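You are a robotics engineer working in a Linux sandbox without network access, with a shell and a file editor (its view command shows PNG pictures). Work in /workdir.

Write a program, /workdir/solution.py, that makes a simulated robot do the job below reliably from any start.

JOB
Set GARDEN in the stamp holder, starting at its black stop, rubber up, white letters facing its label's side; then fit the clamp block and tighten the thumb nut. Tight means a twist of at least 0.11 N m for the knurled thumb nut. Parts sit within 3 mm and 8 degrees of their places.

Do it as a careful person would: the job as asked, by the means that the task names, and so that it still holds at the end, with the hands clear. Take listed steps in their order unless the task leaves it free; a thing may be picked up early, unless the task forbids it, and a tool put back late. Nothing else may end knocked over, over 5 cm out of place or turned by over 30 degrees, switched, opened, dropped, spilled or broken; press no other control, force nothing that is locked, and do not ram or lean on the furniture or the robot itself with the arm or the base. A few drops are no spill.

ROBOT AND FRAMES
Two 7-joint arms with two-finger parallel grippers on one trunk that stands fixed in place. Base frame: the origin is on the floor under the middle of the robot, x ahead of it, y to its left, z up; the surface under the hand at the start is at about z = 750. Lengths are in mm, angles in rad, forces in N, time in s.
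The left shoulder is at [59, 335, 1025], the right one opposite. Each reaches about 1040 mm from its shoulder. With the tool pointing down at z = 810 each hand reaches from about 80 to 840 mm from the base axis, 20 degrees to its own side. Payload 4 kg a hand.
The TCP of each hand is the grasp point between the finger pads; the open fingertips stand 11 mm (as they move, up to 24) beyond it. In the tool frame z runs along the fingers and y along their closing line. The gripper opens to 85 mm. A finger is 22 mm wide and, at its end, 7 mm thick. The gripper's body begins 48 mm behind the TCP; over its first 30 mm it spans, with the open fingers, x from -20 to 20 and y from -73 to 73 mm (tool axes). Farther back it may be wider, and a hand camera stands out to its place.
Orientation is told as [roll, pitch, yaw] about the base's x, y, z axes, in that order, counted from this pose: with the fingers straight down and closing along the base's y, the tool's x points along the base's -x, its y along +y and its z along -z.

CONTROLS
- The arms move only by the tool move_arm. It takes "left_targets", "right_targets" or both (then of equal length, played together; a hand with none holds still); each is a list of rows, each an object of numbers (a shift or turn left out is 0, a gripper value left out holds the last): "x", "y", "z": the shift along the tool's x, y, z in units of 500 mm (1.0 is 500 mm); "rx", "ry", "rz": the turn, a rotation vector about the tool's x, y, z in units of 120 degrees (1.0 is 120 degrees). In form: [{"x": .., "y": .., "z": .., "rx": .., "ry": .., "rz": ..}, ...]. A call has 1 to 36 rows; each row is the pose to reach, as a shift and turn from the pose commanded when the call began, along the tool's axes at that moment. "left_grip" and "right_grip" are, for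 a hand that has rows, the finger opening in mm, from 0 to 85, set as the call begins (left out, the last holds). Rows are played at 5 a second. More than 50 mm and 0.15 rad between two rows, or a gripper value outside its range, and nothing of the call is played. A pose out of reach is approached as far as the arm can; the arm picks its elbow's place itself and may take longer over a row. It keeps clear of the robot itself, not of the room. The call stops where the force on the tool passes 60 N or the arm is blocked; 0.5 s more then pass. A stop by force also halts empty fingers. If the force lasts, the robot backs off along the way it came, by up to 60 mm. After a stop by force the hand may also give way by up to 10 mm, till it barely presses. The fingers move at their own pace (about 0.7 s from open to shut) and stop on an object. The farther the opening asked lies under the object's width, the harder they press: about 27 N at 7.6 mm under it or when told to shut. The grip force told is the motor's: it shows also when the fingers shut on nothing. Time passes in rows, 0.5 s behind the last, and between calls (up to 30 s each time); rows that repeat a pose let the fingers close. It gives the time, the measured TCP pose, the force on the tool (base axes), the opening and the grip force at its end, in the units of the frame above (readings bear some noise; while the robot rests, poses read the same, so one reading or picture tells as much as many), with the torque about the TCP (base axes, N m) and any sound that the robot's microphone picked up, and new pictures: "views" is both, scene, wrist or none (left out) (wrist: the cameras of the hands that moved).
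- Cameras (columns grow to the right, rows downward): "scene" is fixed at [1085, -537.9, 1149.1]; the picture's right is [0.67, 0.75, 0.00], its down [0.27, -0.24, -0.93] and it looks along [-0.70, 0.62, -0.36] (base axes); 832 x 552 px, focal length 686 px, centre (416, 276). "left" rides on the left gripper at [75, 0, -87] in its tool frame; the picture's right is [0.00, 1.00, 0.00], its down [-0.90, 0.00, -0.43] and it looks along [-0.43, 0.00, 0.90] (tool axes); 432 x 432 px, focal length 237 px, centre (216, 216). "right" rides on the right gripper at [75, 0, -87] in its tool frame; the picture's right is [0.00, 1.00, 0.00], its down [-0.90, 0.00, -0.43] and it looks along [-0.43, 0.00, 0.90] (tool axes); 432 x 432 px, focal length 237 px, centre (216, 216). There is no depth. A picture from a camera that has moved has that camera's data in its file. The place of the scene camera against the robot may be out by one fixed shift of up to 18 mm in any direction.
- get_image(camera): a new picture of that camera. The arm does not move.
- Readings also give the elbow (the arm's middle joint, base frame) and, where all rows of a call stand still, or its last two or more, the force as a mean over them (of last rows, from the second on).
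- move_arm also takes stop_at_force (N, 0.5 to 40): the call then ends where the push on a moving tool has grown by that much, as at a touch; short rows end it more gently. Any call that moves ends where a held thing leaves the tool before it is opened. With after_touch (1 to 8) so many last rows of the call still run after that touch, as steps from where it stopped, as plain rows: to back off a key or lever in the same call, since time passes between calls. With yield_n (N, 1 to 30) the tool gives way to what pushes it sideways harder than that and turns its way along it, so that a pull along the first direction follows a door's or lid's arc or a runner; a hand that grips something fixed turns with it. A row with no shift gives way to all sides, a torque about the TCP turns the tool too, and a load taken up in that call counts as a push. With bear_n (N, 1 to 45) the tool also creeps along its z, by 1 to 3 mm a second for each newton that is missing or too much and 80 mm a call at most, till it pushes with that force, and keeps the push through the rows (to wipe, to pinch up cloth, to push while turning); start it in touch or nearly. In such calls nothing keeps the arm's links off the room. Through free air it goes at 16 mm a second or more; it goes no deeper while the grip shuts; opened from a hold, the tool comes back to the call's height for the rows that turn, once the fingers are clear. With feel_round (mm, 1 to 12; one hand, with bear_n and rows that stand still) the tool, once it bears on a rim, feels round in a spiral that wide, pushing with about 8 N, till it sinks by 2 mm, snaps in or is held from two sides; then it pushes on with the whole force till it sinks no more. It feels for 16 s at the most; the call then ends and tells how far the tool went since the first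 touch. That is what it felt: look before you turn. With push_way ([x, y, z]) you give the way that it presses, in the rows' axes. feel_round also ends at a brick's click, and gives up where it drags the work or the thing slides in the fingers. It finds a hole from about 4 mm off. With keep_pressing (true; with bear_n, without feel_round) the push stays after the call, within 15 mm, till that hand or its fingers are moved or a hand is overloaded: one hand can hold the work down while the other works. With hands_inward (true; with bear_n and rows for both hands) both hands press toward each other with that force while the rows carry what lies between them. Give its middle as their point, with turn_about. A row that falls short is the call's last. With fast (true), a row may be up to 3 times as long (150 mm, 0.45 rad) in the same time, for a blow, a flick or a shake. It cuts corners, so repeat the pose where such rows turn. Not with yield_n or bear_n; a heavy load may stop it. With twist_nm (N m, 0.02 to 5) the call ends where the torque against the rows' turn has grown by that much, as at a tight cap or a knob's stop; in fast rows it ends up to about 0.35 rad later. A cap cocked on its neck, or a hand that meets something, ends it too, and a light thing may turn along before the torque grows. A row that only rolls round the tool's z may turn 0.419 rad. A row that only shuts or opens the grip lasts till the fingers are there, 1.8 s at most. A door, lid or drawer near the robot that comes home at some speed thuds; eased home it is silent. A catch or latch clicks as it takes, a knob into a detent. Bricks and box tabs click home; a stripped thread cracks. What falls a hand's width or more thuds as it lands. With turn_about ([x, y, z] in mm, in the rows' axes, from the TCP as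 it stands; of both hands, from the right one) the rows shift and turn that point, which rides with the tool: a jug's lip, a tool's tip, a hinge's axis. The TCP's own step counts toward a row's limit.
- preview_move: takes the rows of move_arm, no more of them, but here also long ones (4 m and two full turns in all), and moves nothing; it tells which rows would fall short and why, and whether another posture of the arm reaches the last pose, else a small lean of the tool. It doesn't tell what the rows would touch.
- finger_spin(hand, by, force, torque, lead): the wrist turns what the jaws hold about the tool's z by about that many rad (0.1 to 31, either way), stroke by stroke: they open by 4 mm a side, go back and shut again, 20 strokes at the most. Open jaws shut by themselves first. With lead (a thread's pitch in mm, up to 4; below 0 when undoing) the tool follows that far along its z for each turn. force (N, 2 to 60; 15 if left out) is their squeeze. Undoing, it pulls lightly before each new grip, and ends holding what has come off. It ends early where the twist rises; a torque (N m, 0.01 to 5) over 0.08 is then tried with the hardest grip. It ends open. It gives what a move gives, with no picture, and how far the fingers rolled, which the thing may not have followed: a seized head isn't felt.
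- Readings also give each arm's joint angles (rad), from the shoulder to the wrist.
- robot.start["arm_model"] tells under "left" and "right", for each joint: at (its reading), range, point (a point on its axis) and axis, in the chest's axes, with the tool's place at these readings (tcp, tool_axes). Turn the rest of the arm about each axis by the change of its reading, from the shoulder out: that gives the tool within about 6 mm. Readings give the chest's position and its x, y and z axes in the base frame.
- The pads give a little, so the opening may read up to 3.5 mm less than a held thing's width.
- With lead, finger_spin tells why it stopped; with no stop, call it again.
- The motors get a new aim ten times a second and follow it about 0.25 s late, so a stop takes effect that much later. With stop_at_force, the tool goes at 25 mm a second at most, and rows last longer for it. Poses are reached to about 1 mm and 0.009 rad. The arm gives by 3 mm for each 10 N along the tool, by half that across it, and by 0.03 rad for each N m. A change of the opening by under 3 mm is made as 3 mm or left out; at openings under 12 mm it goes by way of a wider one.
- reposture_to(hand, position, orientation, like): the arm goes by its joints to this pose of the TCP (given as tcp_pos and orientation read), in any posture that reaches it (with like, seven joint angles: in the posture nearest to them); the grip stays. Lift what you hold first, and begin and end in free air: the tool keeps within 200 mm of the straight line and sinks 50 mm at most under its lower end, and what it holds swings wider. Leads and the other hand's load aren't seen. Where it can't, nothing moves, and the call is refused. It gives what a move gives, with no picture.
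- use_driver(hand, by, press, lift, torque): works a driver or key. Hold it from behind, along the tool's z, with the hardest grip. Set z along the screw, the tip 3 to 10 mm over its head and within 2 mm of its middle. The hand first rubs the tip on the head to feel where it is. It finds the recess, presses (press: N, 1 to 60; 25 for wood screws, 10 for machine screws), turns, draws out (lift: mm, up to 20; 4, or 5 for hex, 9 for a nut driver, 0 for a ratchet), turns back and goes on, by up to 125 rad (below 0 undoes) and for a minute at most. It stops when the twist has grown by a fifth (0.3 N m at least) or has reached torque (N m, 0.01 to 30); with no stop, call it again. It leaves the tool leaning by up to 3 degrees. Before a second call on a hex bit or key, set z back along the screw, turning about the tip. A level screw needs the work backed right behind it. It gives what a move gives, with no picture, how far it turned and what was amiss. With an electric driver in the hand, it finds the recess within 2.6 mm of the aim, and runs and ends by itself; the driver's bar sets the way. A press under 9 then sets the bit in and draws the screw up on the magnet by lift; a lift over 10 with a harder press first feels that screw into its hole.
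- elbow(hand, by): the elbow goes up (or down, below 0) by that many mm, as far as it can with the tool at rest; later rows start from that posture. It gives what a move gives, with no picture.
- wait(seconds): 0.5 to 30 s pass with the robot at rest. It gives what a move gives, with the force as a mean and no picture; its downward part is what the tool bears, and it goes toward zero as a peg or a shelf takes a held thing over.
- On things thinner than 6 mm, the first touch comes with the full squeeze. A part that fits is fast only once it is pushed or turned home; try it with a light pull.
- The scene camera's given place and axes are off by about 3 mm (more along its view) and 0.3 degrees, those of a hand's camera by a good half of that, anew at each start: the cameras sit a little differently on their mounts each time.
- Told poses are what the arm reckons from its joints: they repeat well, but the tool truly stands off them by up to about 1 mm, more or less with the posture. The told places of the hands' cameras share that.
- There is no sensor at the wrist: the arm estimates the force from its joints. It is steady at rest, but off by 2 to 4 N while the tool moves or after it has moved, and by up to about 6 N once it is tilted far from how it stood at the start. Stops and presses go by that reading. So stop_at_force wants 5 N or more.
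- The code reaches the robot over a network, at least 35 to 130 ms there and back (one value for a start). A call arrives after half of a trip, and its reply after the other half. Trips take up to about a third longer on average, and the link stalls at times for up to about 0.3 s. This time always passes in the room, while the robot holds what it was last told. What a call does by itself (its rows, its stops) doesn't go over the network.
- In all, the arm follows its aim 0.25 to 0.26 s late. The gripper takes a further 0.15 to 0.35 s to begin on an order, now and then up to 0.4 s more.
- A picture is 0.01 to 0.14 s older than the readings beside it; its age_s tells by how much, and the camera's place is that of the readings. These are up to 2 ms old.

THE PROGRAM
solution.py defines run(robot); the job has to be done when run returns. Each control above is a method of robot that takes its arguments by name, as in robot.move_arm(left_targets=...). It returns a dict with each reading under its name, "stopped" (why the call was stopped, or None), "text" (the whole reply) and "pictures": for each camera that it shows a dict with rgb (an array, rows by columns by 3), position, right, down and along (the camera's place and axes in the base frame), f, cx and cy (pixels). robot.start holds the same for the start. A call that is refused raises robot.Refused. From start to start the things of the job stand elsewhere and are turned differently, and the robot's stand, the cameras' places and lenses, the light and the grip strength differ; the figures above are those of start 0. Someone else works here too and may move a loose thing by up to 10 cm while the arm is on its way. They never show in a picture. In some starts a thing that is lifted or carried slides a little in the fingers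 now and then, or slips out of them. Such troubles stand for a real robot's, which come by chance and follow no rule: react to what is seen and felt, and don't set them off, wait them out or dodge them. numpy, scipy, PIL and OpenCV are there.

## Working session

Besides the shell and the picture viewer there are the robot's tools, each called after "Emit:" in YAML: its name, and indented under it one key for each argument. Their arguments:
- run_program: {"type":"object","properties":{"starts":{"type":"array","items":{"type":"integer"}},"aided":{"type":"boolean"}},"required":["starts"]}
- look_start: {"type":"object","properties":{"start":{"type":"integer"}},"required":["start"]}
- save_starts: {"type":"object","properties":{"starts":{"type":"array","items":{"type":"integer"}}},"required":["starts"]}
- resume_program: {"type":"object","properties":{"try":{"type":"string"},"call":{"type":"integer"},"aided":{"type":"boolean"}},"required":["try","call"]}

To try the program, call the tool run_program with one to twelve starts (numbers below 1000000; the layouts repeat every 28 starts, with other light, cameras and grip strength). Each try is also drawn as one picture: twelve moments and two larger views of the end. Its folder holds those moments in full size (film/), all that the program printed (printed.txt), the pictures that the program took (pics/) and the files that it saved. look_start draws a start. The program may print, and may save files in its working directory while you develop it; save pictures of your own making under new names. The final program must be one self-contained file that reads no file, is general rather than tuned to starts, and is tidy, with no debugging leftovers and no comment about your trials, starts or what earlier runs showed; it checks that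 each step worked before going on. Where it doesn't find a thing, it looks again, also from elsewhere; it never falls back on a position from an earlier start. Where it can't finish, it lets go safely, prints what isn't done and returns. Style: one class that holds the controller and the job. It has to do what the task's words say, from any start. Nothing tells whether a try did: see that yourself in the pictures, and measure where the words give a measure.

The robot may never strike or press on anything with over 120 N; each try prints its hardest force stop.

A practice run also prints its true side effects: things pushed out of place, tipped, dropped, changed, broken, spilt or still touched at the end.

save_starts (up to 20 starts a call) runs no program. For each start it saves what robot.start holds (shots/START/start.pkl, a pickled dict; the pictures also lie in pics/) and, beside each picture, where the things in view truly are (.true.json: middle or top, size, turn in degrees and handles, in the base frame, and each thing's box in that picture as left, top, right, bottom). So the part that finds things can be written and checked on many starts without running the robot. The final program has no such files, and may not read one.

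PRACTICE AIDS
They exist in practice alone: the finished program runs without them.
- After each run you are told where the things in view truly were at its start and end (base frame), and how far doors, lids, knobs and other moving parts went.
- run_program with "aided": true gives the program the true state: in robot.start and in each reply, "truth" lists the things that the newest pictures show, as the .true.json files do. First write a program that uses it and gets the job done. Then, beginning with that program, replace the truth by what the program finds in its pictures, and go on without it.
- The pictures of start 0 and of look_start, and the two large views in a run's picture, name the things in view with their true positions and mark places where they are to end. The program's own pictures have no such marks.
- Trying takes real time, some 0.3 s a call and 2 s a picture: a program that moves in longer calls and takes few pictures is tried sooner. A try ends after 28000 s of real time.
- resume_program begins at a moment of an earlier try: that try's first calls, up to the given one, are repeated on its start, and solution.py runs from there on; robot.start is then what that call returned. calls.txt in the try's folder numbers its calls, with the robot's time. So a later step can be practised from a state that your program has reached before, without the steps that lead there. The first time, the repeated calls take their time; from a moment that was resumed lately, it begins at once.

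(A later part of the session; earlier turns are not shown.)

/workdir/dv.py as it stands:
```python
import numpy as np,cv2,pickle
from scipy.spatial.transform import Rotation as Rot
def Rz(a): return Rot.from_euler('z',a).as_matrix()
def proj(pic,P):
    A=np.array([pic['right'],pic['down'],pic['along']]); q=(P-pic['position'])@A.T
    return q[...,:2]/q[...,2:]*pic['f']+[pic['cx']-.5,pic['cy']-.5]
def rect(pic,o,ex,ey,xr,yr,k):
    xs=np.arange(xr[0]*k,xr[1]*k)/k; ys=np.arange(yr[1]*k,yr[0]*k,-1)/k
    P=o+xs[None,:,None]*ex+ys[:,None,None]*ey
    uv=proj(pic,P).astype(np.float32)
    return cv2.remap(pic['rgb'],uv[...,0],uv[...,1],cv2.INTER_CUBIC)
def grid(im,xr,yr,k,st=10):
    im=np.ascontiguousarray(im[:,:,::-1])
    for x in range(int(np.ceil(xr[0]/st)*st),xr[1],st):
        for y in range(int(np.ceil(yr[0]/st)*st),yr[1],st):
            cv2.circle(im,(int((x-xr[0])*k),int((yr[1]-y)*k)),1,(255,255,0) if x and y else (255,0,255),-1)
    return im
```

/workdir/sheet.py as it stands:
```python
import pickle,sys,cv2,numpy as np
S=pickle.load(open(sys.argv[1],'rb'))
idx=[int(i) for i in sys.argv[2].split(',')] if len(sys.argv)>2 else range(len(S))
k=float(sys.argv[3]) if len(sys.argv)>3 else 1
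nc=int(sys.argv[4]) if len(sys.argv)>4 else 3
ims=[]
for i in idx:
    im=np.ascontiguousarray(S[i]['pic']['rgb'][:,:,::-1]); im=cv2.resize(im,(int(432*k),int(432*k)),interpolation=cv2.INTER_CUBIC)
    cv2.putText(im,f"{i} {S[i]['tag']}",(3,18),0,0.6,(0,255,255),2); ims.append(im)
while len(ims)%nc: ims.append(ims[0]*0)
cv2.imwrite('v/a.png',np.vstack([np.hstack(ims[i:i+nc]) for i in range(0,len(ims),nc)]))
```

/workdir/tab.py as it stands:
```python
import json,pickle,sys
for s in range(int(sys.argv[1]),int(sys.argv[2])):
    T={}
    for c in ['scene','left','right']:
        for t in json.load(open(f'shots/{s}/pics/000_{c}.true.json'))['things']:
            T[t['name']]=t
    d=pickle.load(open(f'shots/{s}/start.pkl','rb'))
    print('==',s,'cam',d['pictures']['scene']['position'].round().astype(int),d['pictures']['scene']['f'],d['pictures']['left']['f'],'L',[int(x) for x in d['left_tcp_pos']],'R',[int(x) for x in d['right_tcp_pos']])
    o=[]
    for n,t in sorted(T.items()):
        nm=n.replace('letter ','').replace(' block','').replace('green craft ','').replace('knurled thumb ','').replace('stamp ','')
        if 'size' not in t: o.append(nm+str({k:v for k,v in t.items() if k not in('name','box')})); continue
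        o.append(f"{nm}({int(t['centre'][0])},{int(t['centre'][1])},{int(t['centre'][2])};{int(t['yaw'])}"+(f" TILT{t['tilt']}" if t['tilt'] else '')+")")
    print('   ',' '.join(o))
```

```bash
cd /workdir && python tab.py 0 28 && cat dims.py && cat t2.py && python - <<'E'
import pickle
S=pickle.load(open('data/1.pkl','rb'))
print(S[-1]['truth'])
print({k:v for k,v in S[0]['pic'].items() if k!='rgb'})
E
```

```text
== 0 cam [1085 -538 1149] 686.3 237.1 L [432, 155, 1058] R [471, -269, 1066]
    clamp(541,-184,767;-33) board(587,-69,754;-90) nut(688,-273,765;-167) a(608,256,766;118) d(483,-125,775;22) e(671,215,775;66) g(693,43,775;-22) n(568,92,775;-73) o(578,-239,775;-86) r(528,-82,775;137) s(577,166,775;-86) t(643,-309,775;-83) holder(679,-134,779;38)
== 1 cam [ 888  711 1170] 718.5 237.1 L [454, 298, 1108] R [456, -57, 1010]
    clamp(723,6,766;152 TILT15) board(600,33,754;-88) nut(522,265,765;24) a(629,-97,775;-35) d(486,-48,775;-153) e(745,169,760;-89 TILT90) g(558,-112,775;178) n(621,320,775;-46) o(596,-138,775;-84) r(673,268,775;-13) s(581,267,775;-84) t(663,-205,775;-81) holder(537,75,779;-125)
== 2 cam [ 976 -483 1214] 758.3 237.1 L [411, 205, 1107] R [449, -94, 1099]
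    clamp(516,203,767;-109) board(590,136,754;-90) nut(494,13,765;-64) a(566,239,775;88) d(539,-135,775;68) e(695,193,775;99) g(486,-111,775;111) n(664,237,775;61) o(580,-34,775;-86) r(533,394,775;-54) s(581,371,775;-86) t(645,-104,775;-83) holder(624,99,779;-175)
== 3 cam [ 985 -527 1220] 715.3 237.1 L [503, 203, 1029] R [437, -141, 1062]
    black journal pen(747,394,755;-88 TILT90) clamp(565,183,767;3) curl of backing paper{'centre': [816.0, 62.0, 753.0], 'corners': [[845.0, 72.0, 750.0], [837.0, 76.0, 756.0], [797.0, 35.0, 750.0], [797.0, 35.0, 756.0]], 'top_z': 756.0, 'own_corners': [[845.0, 72.0, 750.0], [797.0, 35.0, 750.0], [797.0, 35.0, 756.0], [845.0, 72.0, 756.0]], 'lies_open': 0.77} board(597,25,754;-90) nut(534,-171,765;159) a(703,273,775;172) d(715,-183,775;51) e(603,136,775;110) g(572,9,775;-47) n(670,149,775;-157) o(588,-145,775;-86) r(748,98,760;-93 TILT90) s(586,260,775;-86) t(653,-215,775;-83) pen cap(749,340,756;-88 TILT90) holder(701,-49,779;-17)
== 4 cam [ 232 -752 1221] 758.3 237.1 L [518, 161, 1032] R [484, -246, 1064]
    black journal pen(747,344,755;-88 TILT90) clamp(625,53,767;-148) curl of backing paper{'centre': [816.0, 12.0, 753.0], 'corners': [[845.0, 22.0, 750.0], [837.0, 26.0, 756.0], [797.0, -15.0, 750.0], [797.0, -15.0, 756.0]], 'top_z': 756.0, 'own_corners': [[845.0, 22.0, 750.0], [797.0, -15.0, 750.0], [797.0, -15.0, 756.0], [845.0, 22.0, 756.0]], 'lies_open': 0.77} board(600,-40,754;-90) nut(495,-48,765;112) a(633,223,775;-179) d(524,-242,775;-54) e(690,219,775;-98) g(707,-299,775;-164) n(590,-72,775;16) o(590,-210,775;-86) r(715,43,775;27) s(590,195,775;-86) t(655,-280,775;-83) pen cap(749,290,756;-88 TILT90) holder(665,-108,779;92)
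== 5 cam [ 786  713 1072] 698.9 237.1 L [488, 239, 1069] R [520, -155, 1009]
    clamp(511,-133,767;-19) double-sided tape roll(788,-338,754;177 TILT1) board(601,3,754;-89) nut(537,155,765;73) a(563,85,775;179) d(587,-29,775;124) e(691,254,775;103) g(494,-272,775;-104) n(741,-32,760;13 TILT90) o(593,-167,775;-85) r(516,-179,775;-104) s(588,238,775;-85) t(659,-236,775;-82) pen cap(749,340,756;-88 TILT90) holder(651,7,779;-89) wide script tape roll(825,-251,770;-121)
== 6 cam [ 990  334 1062] 722.2 237.1 L [540, 56, 1102] R [443, -313, 1099]
    clamp(503,-131,767;44) board(600,-90,754;-90) nut(515,-391,761;-2 TILT26) a(710,-155,775;160) d(510,-191,775;-13) e(664,-225,775;-114) g(703,-97,775;-57) n(604,-37,775;100) o(590,-260,775;-86) r(493,-295,775;-106) s(590,145,775;-86) t(655,-330,775;-83) pen cap(749,240,756;-88 TILT90) holder(650,-87,779;-90)
== 7 cam [1125 -417 1109] 758.3 237.1 L [456, 295, 1073] R [506, -196, 1049]
    clamp(708,245,767;1) double-sided tape roll(788,-338,754;177 TILT1) board(600,10,754;-90) nut(499,-25,765;127) a(634,286,775;0) d(529,-149,775;-93) e(546,19,775;-105) g(536,57,775;12) n(719,323,760;-119 TILT90) o(590,-160,775;-86) r(713,42,775;-166) s(590,245,775;-86) t(655,-230,775;-83) pen cap(749,340,756;-88 TILT90) holder(648,25,779;88) wide script tape roll(825,-251,770;-121)
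== 8 cam [1201  139 1240] 758.3 237.1 L [539, 66, 1091] R [490, -405, 1056]
    clamp(459,-203,760;-90 TILT90) double-sided tape roll(788,-438,754;177 TILT1) board(605,-92,754;-91) nut(668,-401,760;-172 TILT90) a(698,56,775;113) d(524,-142,775;24) e(497,-54,775;-99) g(528,-380,775;-85) n(571,-134,775;-156) o(593,-262,775;-87) r(551,-293,775;-174) s(598,143,775;-87) t(657,-333,775;-84) pen cap(749,240,756;-88 TILT90) holder(707,-108,779;175) wide script tape roll(825,-351,770;-121)
== 9 cam [ 714 -740 1060] 758.3 237.1 L [435, 326, 1081] R [436, -144, 1106]
    clamp(668,-13,767;-105) nut(588,184,765;91) a(759,348,775;160) d(585,-220,775;-141) e(568,144,775;-8) g(564,-91,775;64) n(735,43,775;-98) o(640,-110,775;-86) r(687,-78,775;-74) s(640,295,775;-86) t(705,-180,775;-83) holder(751,171,779;-100)
== 10 cam [1241 -174 1076] 745.0 237.1 L [505, 199, 1053] R [441, -129, 1060]
    clamp(543,-100,767;124) board(642,14,754;-92) nut(528,-192,765;93) a(560,207,775;-161) d(672,-108,775;-23) e(564,72,775;-66) g(724,-124,775;-30) n(752,165,775;1) o(627,-156,775;-88) r(748,-31,775;17) s(639,249,775;-88) t(689,-228,775;-85) pen cap(799,340,756;-88 TILT90) holder(662,19,779;-83)
== 11 cam [1164  495 1214] 757.8 237.1 L [461, 288, 1040] R [446, -109, 1053]
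    clamp(753,-109,767;-87) board(650,60,754;-90) nut(548,151,765;-55) a(580,293,775;96) d(694,-73,775;113) e(641,46,775;-106) g(570,-134,775;-168) n(763,15,775;-69) o(640,-110,775;-86) r(537,22,775;71) s(640,295,775;-86) t(705,-180,775;-83) holder(746,217,779;166)
== 12 cam [1110 -661 1062] 758.3 237.1 L [450, 90, 1028] R [500, -480, 1020]
    clamp(639,73,767;-178) double-sided tape roll(788,-438,754;177 TILT1) board(599,-132,754;-88) nut(608,-358,765;-73) a(715,-128,775;156) d(473,-277,766;-56) e(589,-97,775;150) g(576,-184,775;-157) n(596,-21,775;106) o(596,-303,775;-84) r(528,55,775;144) s(580,102,775;-84) t(664,-370,775;-81) pen cap(749,240,756;-88 TILT90) holder(649,-127,779;-88) wide script tape roll(825,-351,770;-121)
== 13 cam [ 995 -690 1157] 699.6 237.1 L [446, 110, 1040] R [468, -275, 1026]
    clamp(482,-162,767;-103) double-sided tape roll(738,-438,754;177 TILT1) board(550,-90,754;-90) nut(603,-368,765;-104) a(652,96,775;-133) d(695,-294,760;-86 TILT90) e(469,124,775;-138) g(488,-377,775;136) n(596,135,775;-92) o(540,-260,775;-86) r(481,-55,775;-34) s(540,145,775;-86) t(605,-330,775;-83) pen cap(699,240,756;-88 TILT90) holder(628,-89,779;57) wide script tape roll(775,-351,770;-121)
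== 14 cam [ 930  801 1063] 730.4 237.1 L [523, 350, 1032] R [531, -114, 1012]
    clamp(717,350,765;58 TILT15) double-sided tape roll(788,-238,754;177 TILT1) board(590,95,754;-90) nut(611,13,765;-36) a(686,218,775;-179) d(741,-101,760;-172 TILT90) e(581,134,775;79) g(478,45,775;-87) n(493,307,775;-23) o(581,-75,775;-86) r(518,248,775;69) s(579,330,775;-86) t(646,-144,775;-83) pen cap(749,440,756;-88 TILT90) holder(672,25,779;-86) wide script tape roll(825,-151,770;-121)
== 15 cam [1188 -458 1048] 749.9 237.1 L [431, 159, 1075] R [490, -234, 1062]
    clamp(718,186,767;-71) board(691,34,754;-90) nut(644,-248,765;-154) a(686,66,775;150) d(585,-177,775;27) e(836,25,760;9 TILT90) g(719,-172,775;-175) n(637,63,775;-121) o(680,-136,775;-86) r(732,37,775;65) s(682,269,775;-86) t(744,-207,775;-83) holder(721,-62,779;173)
== 16 cam [1122 -266 1211] 690.2 237.1 L [517, 354, 1003] R [434, -152, 1059]
    black journal pen(747,444,755;-88 TILT90) clamp(719,-36,765;65 TILT19) board(596,61,754;-91) nut(480,29,765;-165) a(572,206,775;-126) d(526,-9,775;125) e(703,283,775;56) g(754,219,760;-150 TILT90) n(622,114,775;-102) o(582,-109,775;-87) r(629,186,775;49) s(591,296,775;-87) t(645,-180,775;-84) meadow sticker photo(816,473,751;-90) pen cap(749,390,756;-88 TILT90) holder(620,53,779;8)
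== 17 cam [1197 -297 1228] 711.4 237.1 L [488, 236, 1062] R [411, -204, 1085]
    black journal pen(747,394,755;-88 TILT90) clamp(725,-204,766;58 TILT17) board(600,10,754;-90) nut(586,-236,765;-13) a(512,80,775;-25) d(538,-278,775;-110) e(643,-99,775;-65) g(751,-136,760;-88 TILT90) n(598,97,775;123) o(590,-160,775;-86) r(500,-86,775;-144) s(590,245,775;-86) t(655,-230,775;-83) pen cap(749,340,756;-88 TILT90) holder(712,114,779;-53)
== 18 cam [1010  588 1112] 758.3 237.1 L [488, 238, 1064] R [492, -230, 1063]
    black journal pen(747,394,755;-88 TILT90) clamp(504,261,767;-180) double-sided tape roll(788,-338,754;177 TILT1) board(600,57,754;-91) nut(558,0,765;28) a(600,-42,775;-99) d(489,-198,775;109) e(556,297,775;-89) g(482,-146,775;25) n(545,140,775;-50) o(587,-113,775;-87) r(704,27,775;9) s(593,292,775;-87) t(652,-183,775;-84) pen cap(749,340,756;-88 TILT90) holder(625,85,779;88)
== 19 cam [1237 -209 1200] 758.3 237.1 L [421, 184, 1066] R [409, -210, 1080]
    black journal pen(697,344,755;-88 TILT90) clamp(488,135,767;-117) board(550,-40,754;-90) nut(444,49,765;127) a(661,154,775;-103) d(529,-348,760;170 TILT90) e(435,129,775;-37) g(441,-175,775;73) n(547,121,775;-1) o(540,-210,775;-86) r(544,232,775;-25) s(540,195,775;-86) t(605,-280,775;-83) pen cap(699,290,756;-88 TILT90) holder(637,-37,779;50)
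== 20 cam [1255 -302 1239] 758.3 237.1 L [447, 104, 1049] R [471, -270, 1023]
    clamp(542,-372,767;41) double-sided tape roll(788,-438,754;177 TILT1) board(594,-100,754;-92) nut(574,-16,765;172) a(601,85,775;107) d(631,-382,775;72) e(664,220,760;1 TILT90) g(591,-221,775;-8) n(538,163,775;11) o(579,-269,775;-88) r(489,63,775;-68) s(591,136,775;-88) t(642,-341,775;-85) pen cap(749,240,756;-88 TILT90) holder(699,-130,779;-56) wide script tape roll(825,-351,770;-121)
== 21 cam [ 679 -719 1115] 727.2 237.1 L [494, 226, 1047] R [477, -259, 1087]
    black journal pen(747,344,755;-88 TILT90) clamp(504,-43,767;-34) board(603,-34,754;-90) nut(472,-243,760;91 TILT90) a(717,143,775;130) d(507,-177,775;52) e(706,-156,775;171) g(608,19,775;59) n(554,96,775;-109) o(592,-204,775;-86) r(508,13,775;10) s(595,201,775;-86) t(656,-275,775;-83) pen cap(749,290,756;-88 TILT90) holder(684,-22,779;86)
== 22 cam [1136 -438 1202] 690.3 237.1 L [458, 291, 1078] R [521, -152, 1019]
    clamp(640,-32,767;-110) double-sided tape roll(838,-288,754;177 TILT1) board(651,62,754;-90) nut(540,190,765;94) a(541,1,775;-97) d(554,-157,775;-54) e(717,337,775;-79) g(660,-251,760;157 TILT90) n(677,241,775;42) o(641,-109,775;-86) r(681,-92,775;87) s(640,296,775;-86) t(707,-178,775;-83) holder(648,100,779;-13) wide script tape roll(875,-201,770;-121)
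== 23 cam [ 150 -771 1199] 728.1 237.1 L [423, 178, 1100] R [510, -185, 1012]
    bead page marker{'centre': [792.0, -71.0, 755.0], 'moves': 'turns', 'axis': [-0.51, -0.86, 0.0], 'pivot': [799.0, -75.0, 755.0], 'now': 0.4, 'shut_open': [-100.0, 100.0]} clamp(457,-308,767;-3) board(546,-43,754;-88) nut(662,-10,765;-5) a(636,246,775;86) d(598,-351,760;15 TILT90) e(638,203,775;67) g(534,-59,775;77) n(445,178,775;-98) o(542,-213,775;-84) r(486,21,775;76) s(527,191,775;-84) t(610,-281,775;-81) holder(619,133,779;179) wide script tape roll(775,-301,770;-121)
== 24 cam [1279  -29 1053] 758.3 237.1 L [421, 343, 1066] R [452, -83, 1047]
    clamp(490,138,767;179) board(594,145,754;-91) nut(541,347,765;-13) a(493,353,775;154) d(567,-122,775;13) e(552,258,775;99) g(559,66,775;-20) n(482,272,775;116) o(583,-24,775;-87) r(489,228,775;-72) s(586,380,775;-87) t(647,-95,775;-84) holder(685,142,779;-170)
== 25 cam [1060  464 1244] 758.3 237.1 L [453, 75, 1068] R [447, -307, 1085]
    clamp(553,-306,767;-132) board(647,-40,754;-91) nut(639,-274,765;123) a(533,-119,775;77) d(616,-356,760;-177 TILT90) e(725,87,775;-138) g(744,-165,775;-134) n(575,160,775;31) o(634,-209,775;-87) r(582,-26,775;170) s(642,195,775;-87) t(697,-281,775;-84) holder(726,-8,779;17)
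== 26 cam [1156  232 1222] 742.4 237.1 L [445, 113, 1098] R [470, -272, 1063]
    clamp(660,155,767;159) board(600,-40,754;-90) nut(508,194,765;6) a(702,48,775;-38) d(591,-313,775;72) e(507,38,775;-142) g(549,-215,775;37) n(507,-90,775;20) o(590,-210,775;-86) r(639,-145,775;55) s(590,195,775;-86) t(655,-280,775;-83) holder(731,-117,776;93 TILT14)
== 27 cam [ 138 -576 1098] 743.7 237.1 L [474, 355, 1083] R [373, -40, 1099]
    black journal pen(747,444,755;-88 TILT90) clamp(724,-60,765;1 TILT13) board(593,41,754;-88) nut(507,78,765;-113) a(675,297,775;91) d(585,32,775;31) e(549,316,775;53) g(537,-205,775;-111) n(490,178,775;88) o(588,-129,775;-84) r(499,3,775;-70) s(575,276,775;-84) pen cap(749,390,756;-88 TILT90) holder(697,160,779;56)
from dv import *
from scipy.optimize import least_squares
import sys
def T(v):
    M=np.eye(4);M[:3,:3]=Rot.from_rotvec(v[3:]).as_matrix();M[:3,3]=v[:3];return M
def box(lo,hi,ns,skip=()):
    lo=np.array(lo,float);hi=np.array(hi,float);out=[]
    for a in range(3):
        b,c=[k for k in range(3) if k!=a]
        for sb in(0,1):
            for sc in(0,1):
                for t in (np.arange(ns[a])+.5)/max(ns[a],1):
                    p=lo.copy();p[a]=lo[a]+(0.1+0.8*t)*(hi[a]-lo[a]);p[b]=(lo,hi)[sb][b];p[c]=(lo,hi)[sc][c]
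                    n1=np.eye(3)[b]*(2*sb-1);n2=np.eye(3)[c]*(2*sc-1)
                    if 'bot' in skip and (n1[2]<0 or n2[2]<0): continue
                    out.append(np.r_[p,np.eye(3)[a],n1,n2,0])
    return np.array(out)
def circ(c,r,nz,n=24,side=1):
    a=np.arange(n)*2*np.pi/n;rad=np.c_[np.cos(a),np.sin(a),0*a];t=np.c_[-np.sin(a),np.cos(a),0*a];z=np.tile([0,0,nz],(n,1))
    return np.c_[c+r*rad,t,z,rad if side else z,0*a]
def cylside(c,r,z0,z1,nz=5,n=36):
    out=[]
    for a in np.arange(n)*2*np.pi/n:
        f=lambda a:np.array([np.cos(a),np.sin(a),0])
        for t in (np.arange(nz)+.5)/nz: out.append(np.r_[c+r*f(a)+[0,0,z0+t*(z1-z0)],0,0,1,f(a-np.pi/n),f(a+np.pi/n),1])
    return np.array(out)
P0=dict(L=100,W=22,H=14,rin=10.5,rout=14.5,rH=23,rx1=98,sx0=-98,sx1=-90,sW=15,sH=32,stx=63,stH=40,str=3,cl=32,cw=10,cH=17,cr=3.5,nr=11,nH=13,nh=3,bw=10,bH=32.5,pad=9.5,padH=33)
def models(d):
    hb=[([-d['L'],-d['W'],0],[d['L'],d['W'],d['H']]),([d['sx1'],d['rin'],d['H']],[d['rx1'],d['rout'],d['rH']]),([d['sx1'],-d['rout'],d['H']],[d['rx1'],-d['rin'],d['rH']]),([d['sx0'],-d['sW'],d['H']],[d['sx1'],d['sW'],d['sH']])]
    hold=np.vstack([box(*hb[0],(30,10,3)),box(*hb[1],(30,1,1),'bot'),box(*hb[2],(30,1,1),'bot'),box(*hb[3],(3,10,4),'bot'),cylside(np.array([d['stx'],0,0]),d['str'],31,38),circ(np.array([d['stx'],0,d['stH']]),d['str']-.3,1,12)])
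    cb=[([-d['cl'],-d['cw'],0],[d['cl'],d['cw'],d['cH']])]
    cl=np.vstack([box(*cb[0],(16,8,0),'bot'),circ(np.array([0,0,d['cH']]),d['cr'],1,16,0)])
    nut=np.vstack([circ(np.array([0,0,d['nH']]),d['nr'],1),circ(np.array([0,0,d['nH']]),d['nh'],1,12,0),cylside(np.zeros(3),d['nr'],2,11)])
    bb=[([-d['bw'],-d['bw'],0],[d['bw'],d['bw'],d['bH']])]
    bl=box(*bb[0],(8,8,10))
    return [(hold,hb),(cl,cb),(nut,[]),(bl,bb),(bl,bb),(bl,bb),(bl,bb)]
def hit(P,C,boxes):
    D=C-P;h=np.zeros(len(P),bool)
    for lo,hi in boxes:
        lo=np.array(lo)+.3;hi=np.array(hi)-.3
        with np.errstate(all='ignore'): a=(lo-P)/D;b=(hi-P)/D
        t0=np.minimum(a,b).max(1);t1=np.maximum(a,b).min(1);h|=(t0<t1)&(t1>0)&(t0<1)
    return h
S=pickle.load(open('runs/005_start0/shots.pkl','rb'))+pickle.load(open('runs/004_start0/shots.pkl','rb'))
V=[]
for s in S:
    p=s['pic'];M=np.eye(4);M[:3,:3]=Rot.from_matrix(np.array([p['right'],p['down'],p['along']]).T).as_matrix();M[:3,3]=p['position']
    V.append((M,cv2.GaussianBlur(p['rgb'].astype(np.float32),(0,0),.5)))
names=list(P0);obj=np.array([[679,-134,38],[541,-184,-33],[688,-273,0],[528,-82,137],[483,-125,22],[578,-239,-86],[643,-309,-83]],float)
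x0=np.r_[np.zeros(7),obj.ravel(),[P0[k] for k in names],np.zeros(6*len(V))]
no=7+obj.size;nd=no+len(names)
def unpack(x):
    Ts=[T(np.r_[o[0],o[1],759,0,0,np.radians(o[2])]) for o in x[7:no].reshape(-1,3)]
    cams=[v[0]@T(np.r_[x[:3],x[3:6]/200])@T(np.r_[e[:3],e[3:]/200]) for v,e in zip(V,x[nd:].reshape(-1,6))]
    return cams,Ts,models(dict(zip(names,x[no:nd]))),237.1+x[6]
def pr(cam,To,P,f):
    A=np.linalg.inv(cam)@To;q=P@A[:3,:3].T+A[:3,3];return q[:,:2]/q[:,2:]*f+215.5,q[:,2]
x=x0.copy()
for k in (4,3,2.5,2,1.5,1.5,1.5):
    cams,Ts,ms,f=unpack(x);obs=[]
    for vi,cam in enumerate(cams):
        for oi,(E,bx) in enumerate(ms):
            C=(np.linalg.inv(Ts[oi])@cam)[:3,3];D=C-E[:,:3];D/=np.linalg.norm(D,axis=1)[:,None]
            a=(D*E[:,6:9]).sum(1);b=(D*E[:,9:12]).sum(1)
            vis=np.where(E[:,12]>0,a*b<0,(np.maximum(a,b)>0.1))&~hit(E[:,:3],C,bx)
            u,z=pr(cam,Ts[oi],E[:,:3],f);t=pr(cam,Ts[oi],E[:,:3]+E[:,3:6],f)[0]-u;t/=np.linalg.norm(t,axis=1)[:,None];n=t[:,::-1]*[1,-1]
            vis&=(z>50)&(z<230)&(u>6).all(1)&(u[:,0]<426)&(u[:,1]<np.where(abs(u[:,0]-216)<70,340 if vi>6 else 232,232))
            i=np.flatnonzero(vis)
            if len(i)<5: continue
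            s=np.arange(-k-1,k+1.01,.5)
            G=u[i,None,None]+s[None,:,None,None]*n[i,None,None]+np.array([-1,0,1])[None,None,:,None]*t[i,None,None]
            G=G.reshape(len(i),-1,2).astype(np.float32)
            prof=cv2.remap(V[vi][1],G[...,0],G[...,1],cv2.INTER_CUBIC).reshape(len(i),len(s),3,3).mean(2)
            g=np.linalg.norm(prof[:,2:]-prof[:,:-2],axis=2);s=s[1:-1]
            pk=(g[:,1:-1]>=g[:,2:])&(g[:,1:-1]>g[:,:-2])
            j=(g[:,1:-1]*pk*np.exp(-.5*(s[1:-1]/k)**2)).argmax(1)+1;r=np.arange(len(i))
            a,b,c=g[r,j-1],g[r,j],g[r,j+1];off=s[j]+.25*(a-c)/np.minimum(a-2*b+c,-1e-6)
            ok=pk[r,j-1]&(b>8)
            obs.append((vi,oi,i[ok],(u[i]+off[:,None]*n[i])[ok],n[i][ok],np.minimum(b[ok]/25,1)))
    def res(x):
        cams,Ts,ms,f=unpack(x)
        return np.concatenate([((pr(cams[vi],Ts[oi],ms[oi][0][i,:3],f)[0]-m)*n).sum(1)*w for vi,oi,i,m,n,w in obs]+[(x-x0)[:nd]*np.r_[[.05]*6,.05,[.01]*(nd-7)],x[nd:]*np.tile([3,3,3,6,6,6],len(V))])
    import scipy.sparse as sp
    rows=sum(len(o[2]) for o in obs);J=sp.lil_matrix((rows+len(x),len(x)),dtype=int);J[:rows,:nd]=1;r=0
    for o in obs: J[r:r+len(o[2]),nd+6*o[0]:nd+6*o[0]+6]=1;r+=len(o[2])
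    J[rows:,:]=sp.eye(len(x))
    from scipy.optimize._numdiff import approx_derivative,group_columns
    J=J.tocsr();grp=group_columns(J)
    for it in range(2):
        r=res(x);A=approx_derivative(res,x,method='2-point',abs_step=1e-4,sparsity=(J,grp));w=1/(1+(r/.5)**2);w[rows:]=1
        A2=sp.diags(w)@A;x=x-np.linalg.solve((A.T@A2).toarray(),A2.T@r)
    r=res(x)[:rows];print(k,rows,np.median(abs(r)).round(3),x[:7].round(2))
print(x[7:no].reshape(-1,3).round(2));print({k:round(float(v),2) for k,v in zip(names,x[no:nd])});print(x[nd:].reshape(-1,6).std(0).round(2))
exec(open('src/a_geom.py').read())
import pickle,glob
from dv import proj
rng=np.random.default_rng(0)
C={}
def add(k,s,sh,P,n=None):
    pic=sh['pic'];u=proj(pic,P).round().astype(int)
    ok=(u>2).all(1)&(u[:,0]<430)&(u[:,1]<235)&(((P-pic['position'])@pic['along'])>50)
    if n is not None: ok&=(unit(pic['position']-P)@n)>0.4
    if ok.any(): C.setdefault(k,[]).append(np.c_[sh['im'][u[ok,1],u[ok,0]],np.full(ok.sum(),s)])
for f in glob.glob('data/*.pkl'):
    s=int(f[5:-4])
    for sh in pickle.load(open(f,'rb')):
        sh['im']=cv2.GaussianBlur(sh['pic']['rgb'].astype(np.float32),(0,0),.8)
        for n,t in sh['truth'].items():
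            if 'size' not in t or t.get('tilt') or 'yaw' not in t: continue
            T=pose_of(t['centre'],turn(Z,np.radians(t['yaw'])))
            L=lambda p:apply(T,np.array(p,float))
            if 'letter' in n:
                add('red',s,sh,L([(7,7,17),(-7,7,17),(7,-7,17),(-7,-7,17)]))
                for d in (X,Y,-X): add('wood',s,sh,L([d*10+Z*k for k in(-6,0,6)]),T[:3,:3]@d)
            if 'clamp' in n: add('clamp',s,sh,L([(k,0,9) for k in(-25,-15,15,25)]))
            if 'nut' in n: add('nut',s,sh,L([(7,0,7),(0,7,7),(-7,0,7),(0,-7,7)]))
            if 'holder' in n:
                add('brown',s,sh,L([(k,0,-8) for k in range(-60,40,20)]));add('rail',s,sh,L([(k,y,2) for k in range(-60,80,30) for y in(12.5,-12.5)]));add('stop',s,sh,L([(-95,y,10) for y in(-6,0,6)]))
            if 'board' in n:
                add('green',s,sh,L(np.c_[rng.uniform(-270,270,20),rng.uniform(-100,100,20),np.full(20,5)]))
                add('table',s,sh,L(np.c_[rng.uniform(-290,290,10),rng.uniform(135,160,10),np.full(10,-4)]))
W=np.full((900,1600,3),30,np.uint8)
col=dict(red=(0,0,255),wood=(120,200,255),clamp=(255,255,255),nut=(0,255,255),brown=(20,80,160),rail=(255,0,255),stop=(255,128,0),green=(0,255,0),table=(150,150,150))
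for k,v in C.items():
    v=np.vstack(v);l=np.log(v[:,:3]+12);a=l[:,0]-l[:,1];b=l[:,1]-l[:,2];m=v[:,:3].max(1)
    print(k,len(v),*[np.percentile(q,[3,15,50,85,97]).round(2) for q in(a,b,m)])
    for i in rng.permutation(len(v))[:700]:
        cv2.circle(W,(int(330+a[i]*450),int(750-b[i]*450)),2,col[k],-1)
        cv2.circle(W,(int(1150+b[i]*280),int(880-m[i]*3.3)),2,col[k],-1)
for t in np.arange(-.6,1.3,.2):
    cv2.putText(W,f'{t:.1f}',(int(330+t*450)-15,890),0,.5,(255,255,255));cv2.putText(W,f'{t:.1f}',(0,int(750-t*450)),0,.5,(255,255,255))
cv2.imwrite('v/a.png',W)
{'stamp holder': {'name': 'stamp holder', 'centre': [537.0, 75.0, 779.0], 'size': [200.0, 44.0, 40.0], 'yaw': -125.0, 'tilt': 0, 'foot_top_z': [759.0, 799.0]}, 'letter g block': {'name': 'letter g block', 'centre': [558.0, -112.0, 775.0], 'size': [20.0, 20.0, 33.0], 'yaw': 178.0, 'tilt': 0, 'foot_top_z': [759.0, 792.0]}, 'letter a block': {'name': 'letter a block', 'centre': [629.0, -97.0, 775.0], 'size': [20.0, 20.0, 33.0], 'yaw': -35.0, 'tilt': 0, 'foot_top_z': [759.0, 792.0]}, 'letter r block': {'name': 'letter r block', 'centre': [673.0, 268.0, 775.0], 'size': [20.0, 20.0, 33.0], 'yaw': -13.0, 'tilt': 0, 'foot_top_z': [759.0, 792.0]}, 'letter d block': {'name': 'letter d block', 'centre': [486.0, -48.0, 775.0], 'size': [20.0, 20.0, 33.0], 'yaw': -153.0, 'tilt': 0, 'foot_top_z': [759.0, 792.0]}, 'letter e block': {'name': 'letter e block', 'centre': [745.0, 169.0, 760.0], 'size': [20.0, 20.0, 33.0], 'yaw': -89.0, 'tilt': 90, 'foot_top_z': [750.0, 770.0]}, 'letter n block': {'name': 'letter n block', 'centre': [621.0, 320.0, 775.0], 'size': [20.0, 20.0, 33.0], 'yaw': -46.0, 'tilt': 0, 'foot_top_z': [759.0, 792.0]}, 'clamp block': {'name': 'clamp block', 'centre': [723.0, 6.0, 766.0], 'size': [64.0, 20.0,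 17.0], 'yaw': 152.0, 'tilt': 15, 'foot_top_z': [750.0, 783.0]}, 'knurled thumb nut': {'name': 'knurled thumb nut', 'centre': [522.0, 265.0, 765.0], 'size': [22.0, 22.0, 13.0], 'yaw': 24.0, 'tilt': 0, 'foot_top_z': [759.0, 772.0]}, 'letter o block': {'name': 'letter o block', 'centre': [596.0, -138.0, 775.0], 'size': [20.0, 20.0, 33.0], 'yaw': -84.0, 'tilt': 0, 'foot_top_z': [759.0, 792.0]}, 'green craft board': {'name': 'green craft board', 'centre': [600.0, 33.0, 754.0], 'size': [580.0, 235.0, 9.0], 'yaw': -88.0, 'tilt': 0, 'foot_top_z': [750.0, 759.0]}, 'letter t block': {'name': 'letter t block', 'centre': [663.0, -205.0, 775.0], 'size': [20.0, 20.0, 33.0], 'yaw': -81.0, 'tilt': 0, 'foot_top_z': [759.0, 792.0]}, 'letter s block': {'name': 'letter s block', 'centre': [581.0, 267.0, 775.0], 'size': [20.0, 20.0, 33.0], 'yaw': -84.0, 'tilt': 0, 'foot_top_z': [759.0, 792.0]}, 'double-sided tape roll': {'name': 'double-sided tape roll', 'centre': [788.0, -288.0, 754.0], 'size': [80.0, 80.0, 6.0], 'yaw': 177.0, 'tilt': 1, 'foot_top_z': [750.0, 757.0]}, 'wide script tape roll': {'name': 'wide script tape roll', 'centre': [825.0, -201.0, 770.0], 'size': [43.0, 43.0, 40.0], 'yaw': -121.0, 'tilt': 0, 'foot_top_z': [750.0, 790.0]}, 'botanical book page': {'name': 'botanical book page', 'centre': [858.0, -278.0, 750.0], 'corners': [[947.0, -316.0, 750.0], [912.0, -198.0, 750.0], [770.0, -240.0, 750.0], [805.0, -358.0, 750.0]], 'top_z': 750.0, 'own_corners': [[770.0, -240.0, 750.0], [805.0, -358.0, 750.0], [947.0, -316.0, 750.0], [912.0, -198.0, 750.0]], 'lies_open': 1.0}, 'playground photo': {'name': 'playground photo', 'centre': [861.0, -258.0, 751.0], 'corners': [[923.0, -285.0, 751.0], [909.0, -210.0, 751.0], [799.0, -231.0, 751.0], [813.0, -306.0, 751.0]], 'top_z': 751.0, 'own_corners':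 [[799.0, -231.0, 751.0], [813.0, -306.0, 751.0], [923.0, -285.0, 751.0], [909.0, -210.0, 751.0]], 'lies_open': 1.0}, 'small kraft tape roll': {'name': 'small kraft tape roll', 'centre': [860.0, -174.0, 756.0], 'size': [35.0, 35.0, 13.0], 'yaw': -168.0, 'tilt': 0, 'foot_top_z': [750.0, 763.0]}, 'bead page marker': {'name': 'bead page marker', 'centre': [843.0, 12.0, 755.0], 'moves': 'turns', 'axis': [0.66, -0.75, 0.0], 'pivot': [849.0, 19.0, 755.0], 'now': 0.4, 'shut_open': [-100.0, 100.0]}, 'curl of backing paper': {'name': 'curl of backing paper', 'centre': [816.0, 112.0, 753.0], 'corners': [[845.0, 122.0, 750.0], [837.0, 126.0, 756.0], [797.0, 85.0, 750.0], [797.0, 85.0, 756.0]], 'top_z': 756.0, 'own_corners': [[845.0, 122.0, 750.0], [797.0, 85.0, 750.0], [797.0, 85.0, 756.0], [845.0, 122.0, 756.0]], 'lies_open': 0.77}, 'pen cap': {'name': 'pen cap', 'centre': [749.0, 390.0, 756.0], 'size': [11.0, 11.0, 39.0], 'yaw': -88.0, 'tilt': 90, 'foot_top_z': [750.0, 761.0]}, 'black journal pen': {'name': 'black journal pen', 'centre': [747.0, 444.0, 755.0], 'size': [10.0, 10.0, 132.0], 'yaw': -88.0, 'tilt': 90, 'foot_top_z': [750.0, 761.0]}, 'meadow sticker photo': {'name': 'meadow sticker photo', 'centre': [816.0, 473.0, 751.0], 'size': [70.0, 90.0, 0.0], 'yaw': -90.0, 'tilt': 0, 'foot_top_z': [751.0, 752.0]}, 'sticker liner board': {'name': 'sticker liner board', 'centre': [880.0, 515.0, 751.0], 'size': [170.0, 225.0, 1.0], 'yaw': -90.0, 'tilt': 0, 'foot_top_z': [750.0, 751.0]}, 'torn length of washi tape': {'name': 'torn length of washi tape', 'centre': [924.0, 56.0, 767.0], 'corners': [[949.0, 57.0, 767.0], [931.0, 86.0, 755.0], [902.0, 63.0, 761.0], [923.0, 35.0, 767.0]], 'top_z': 778.0, 'own_corners': [[931.0, 86.0, 755.0], [948.0, 65.0, 755.0], [948.0, 65.0, 778.0], [931.0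, 86.0, 778.0]], 'lies_open': 0.19}, 'vintage label tape roll': {'name': 'vintage label tape roll', 'centre': [926.0, 58.0, 767.0], 'size': [46.0, 46.0, 25.0], 'yaw': -88.0, 'tilt': 0, 'foot_top_z': [754.0, 779.0]}, 'wide lime tape roll': {'name': 'wide lime tape roll', 'centre': [931.0, 341.0, 766.0], 'size': [55.0, 55.0, 32.0], 'yaw': 67.0, 'tilt': 0, 'foot_top_z': [750.0, 783.0]}}
{'position': array([ 514.6, -240.4,  967. ]), 'right': array([0.669 , 0.7432, 0.    ]), 'down': array([ 0.6696, -0.6027,  0.4341]), 'along': array([ 0.3226, -0.2903, -0.9009]), 'f': 237.1, 'cx': 216.0, 'cy': 216.0, 'age_s': 0.111}
```

```bash
cd /workdir && python sheet.py data/1.pkl 0,1,2,3,4,5,6,7,8,9,10,11 1 4
```

```text
(no output)
```

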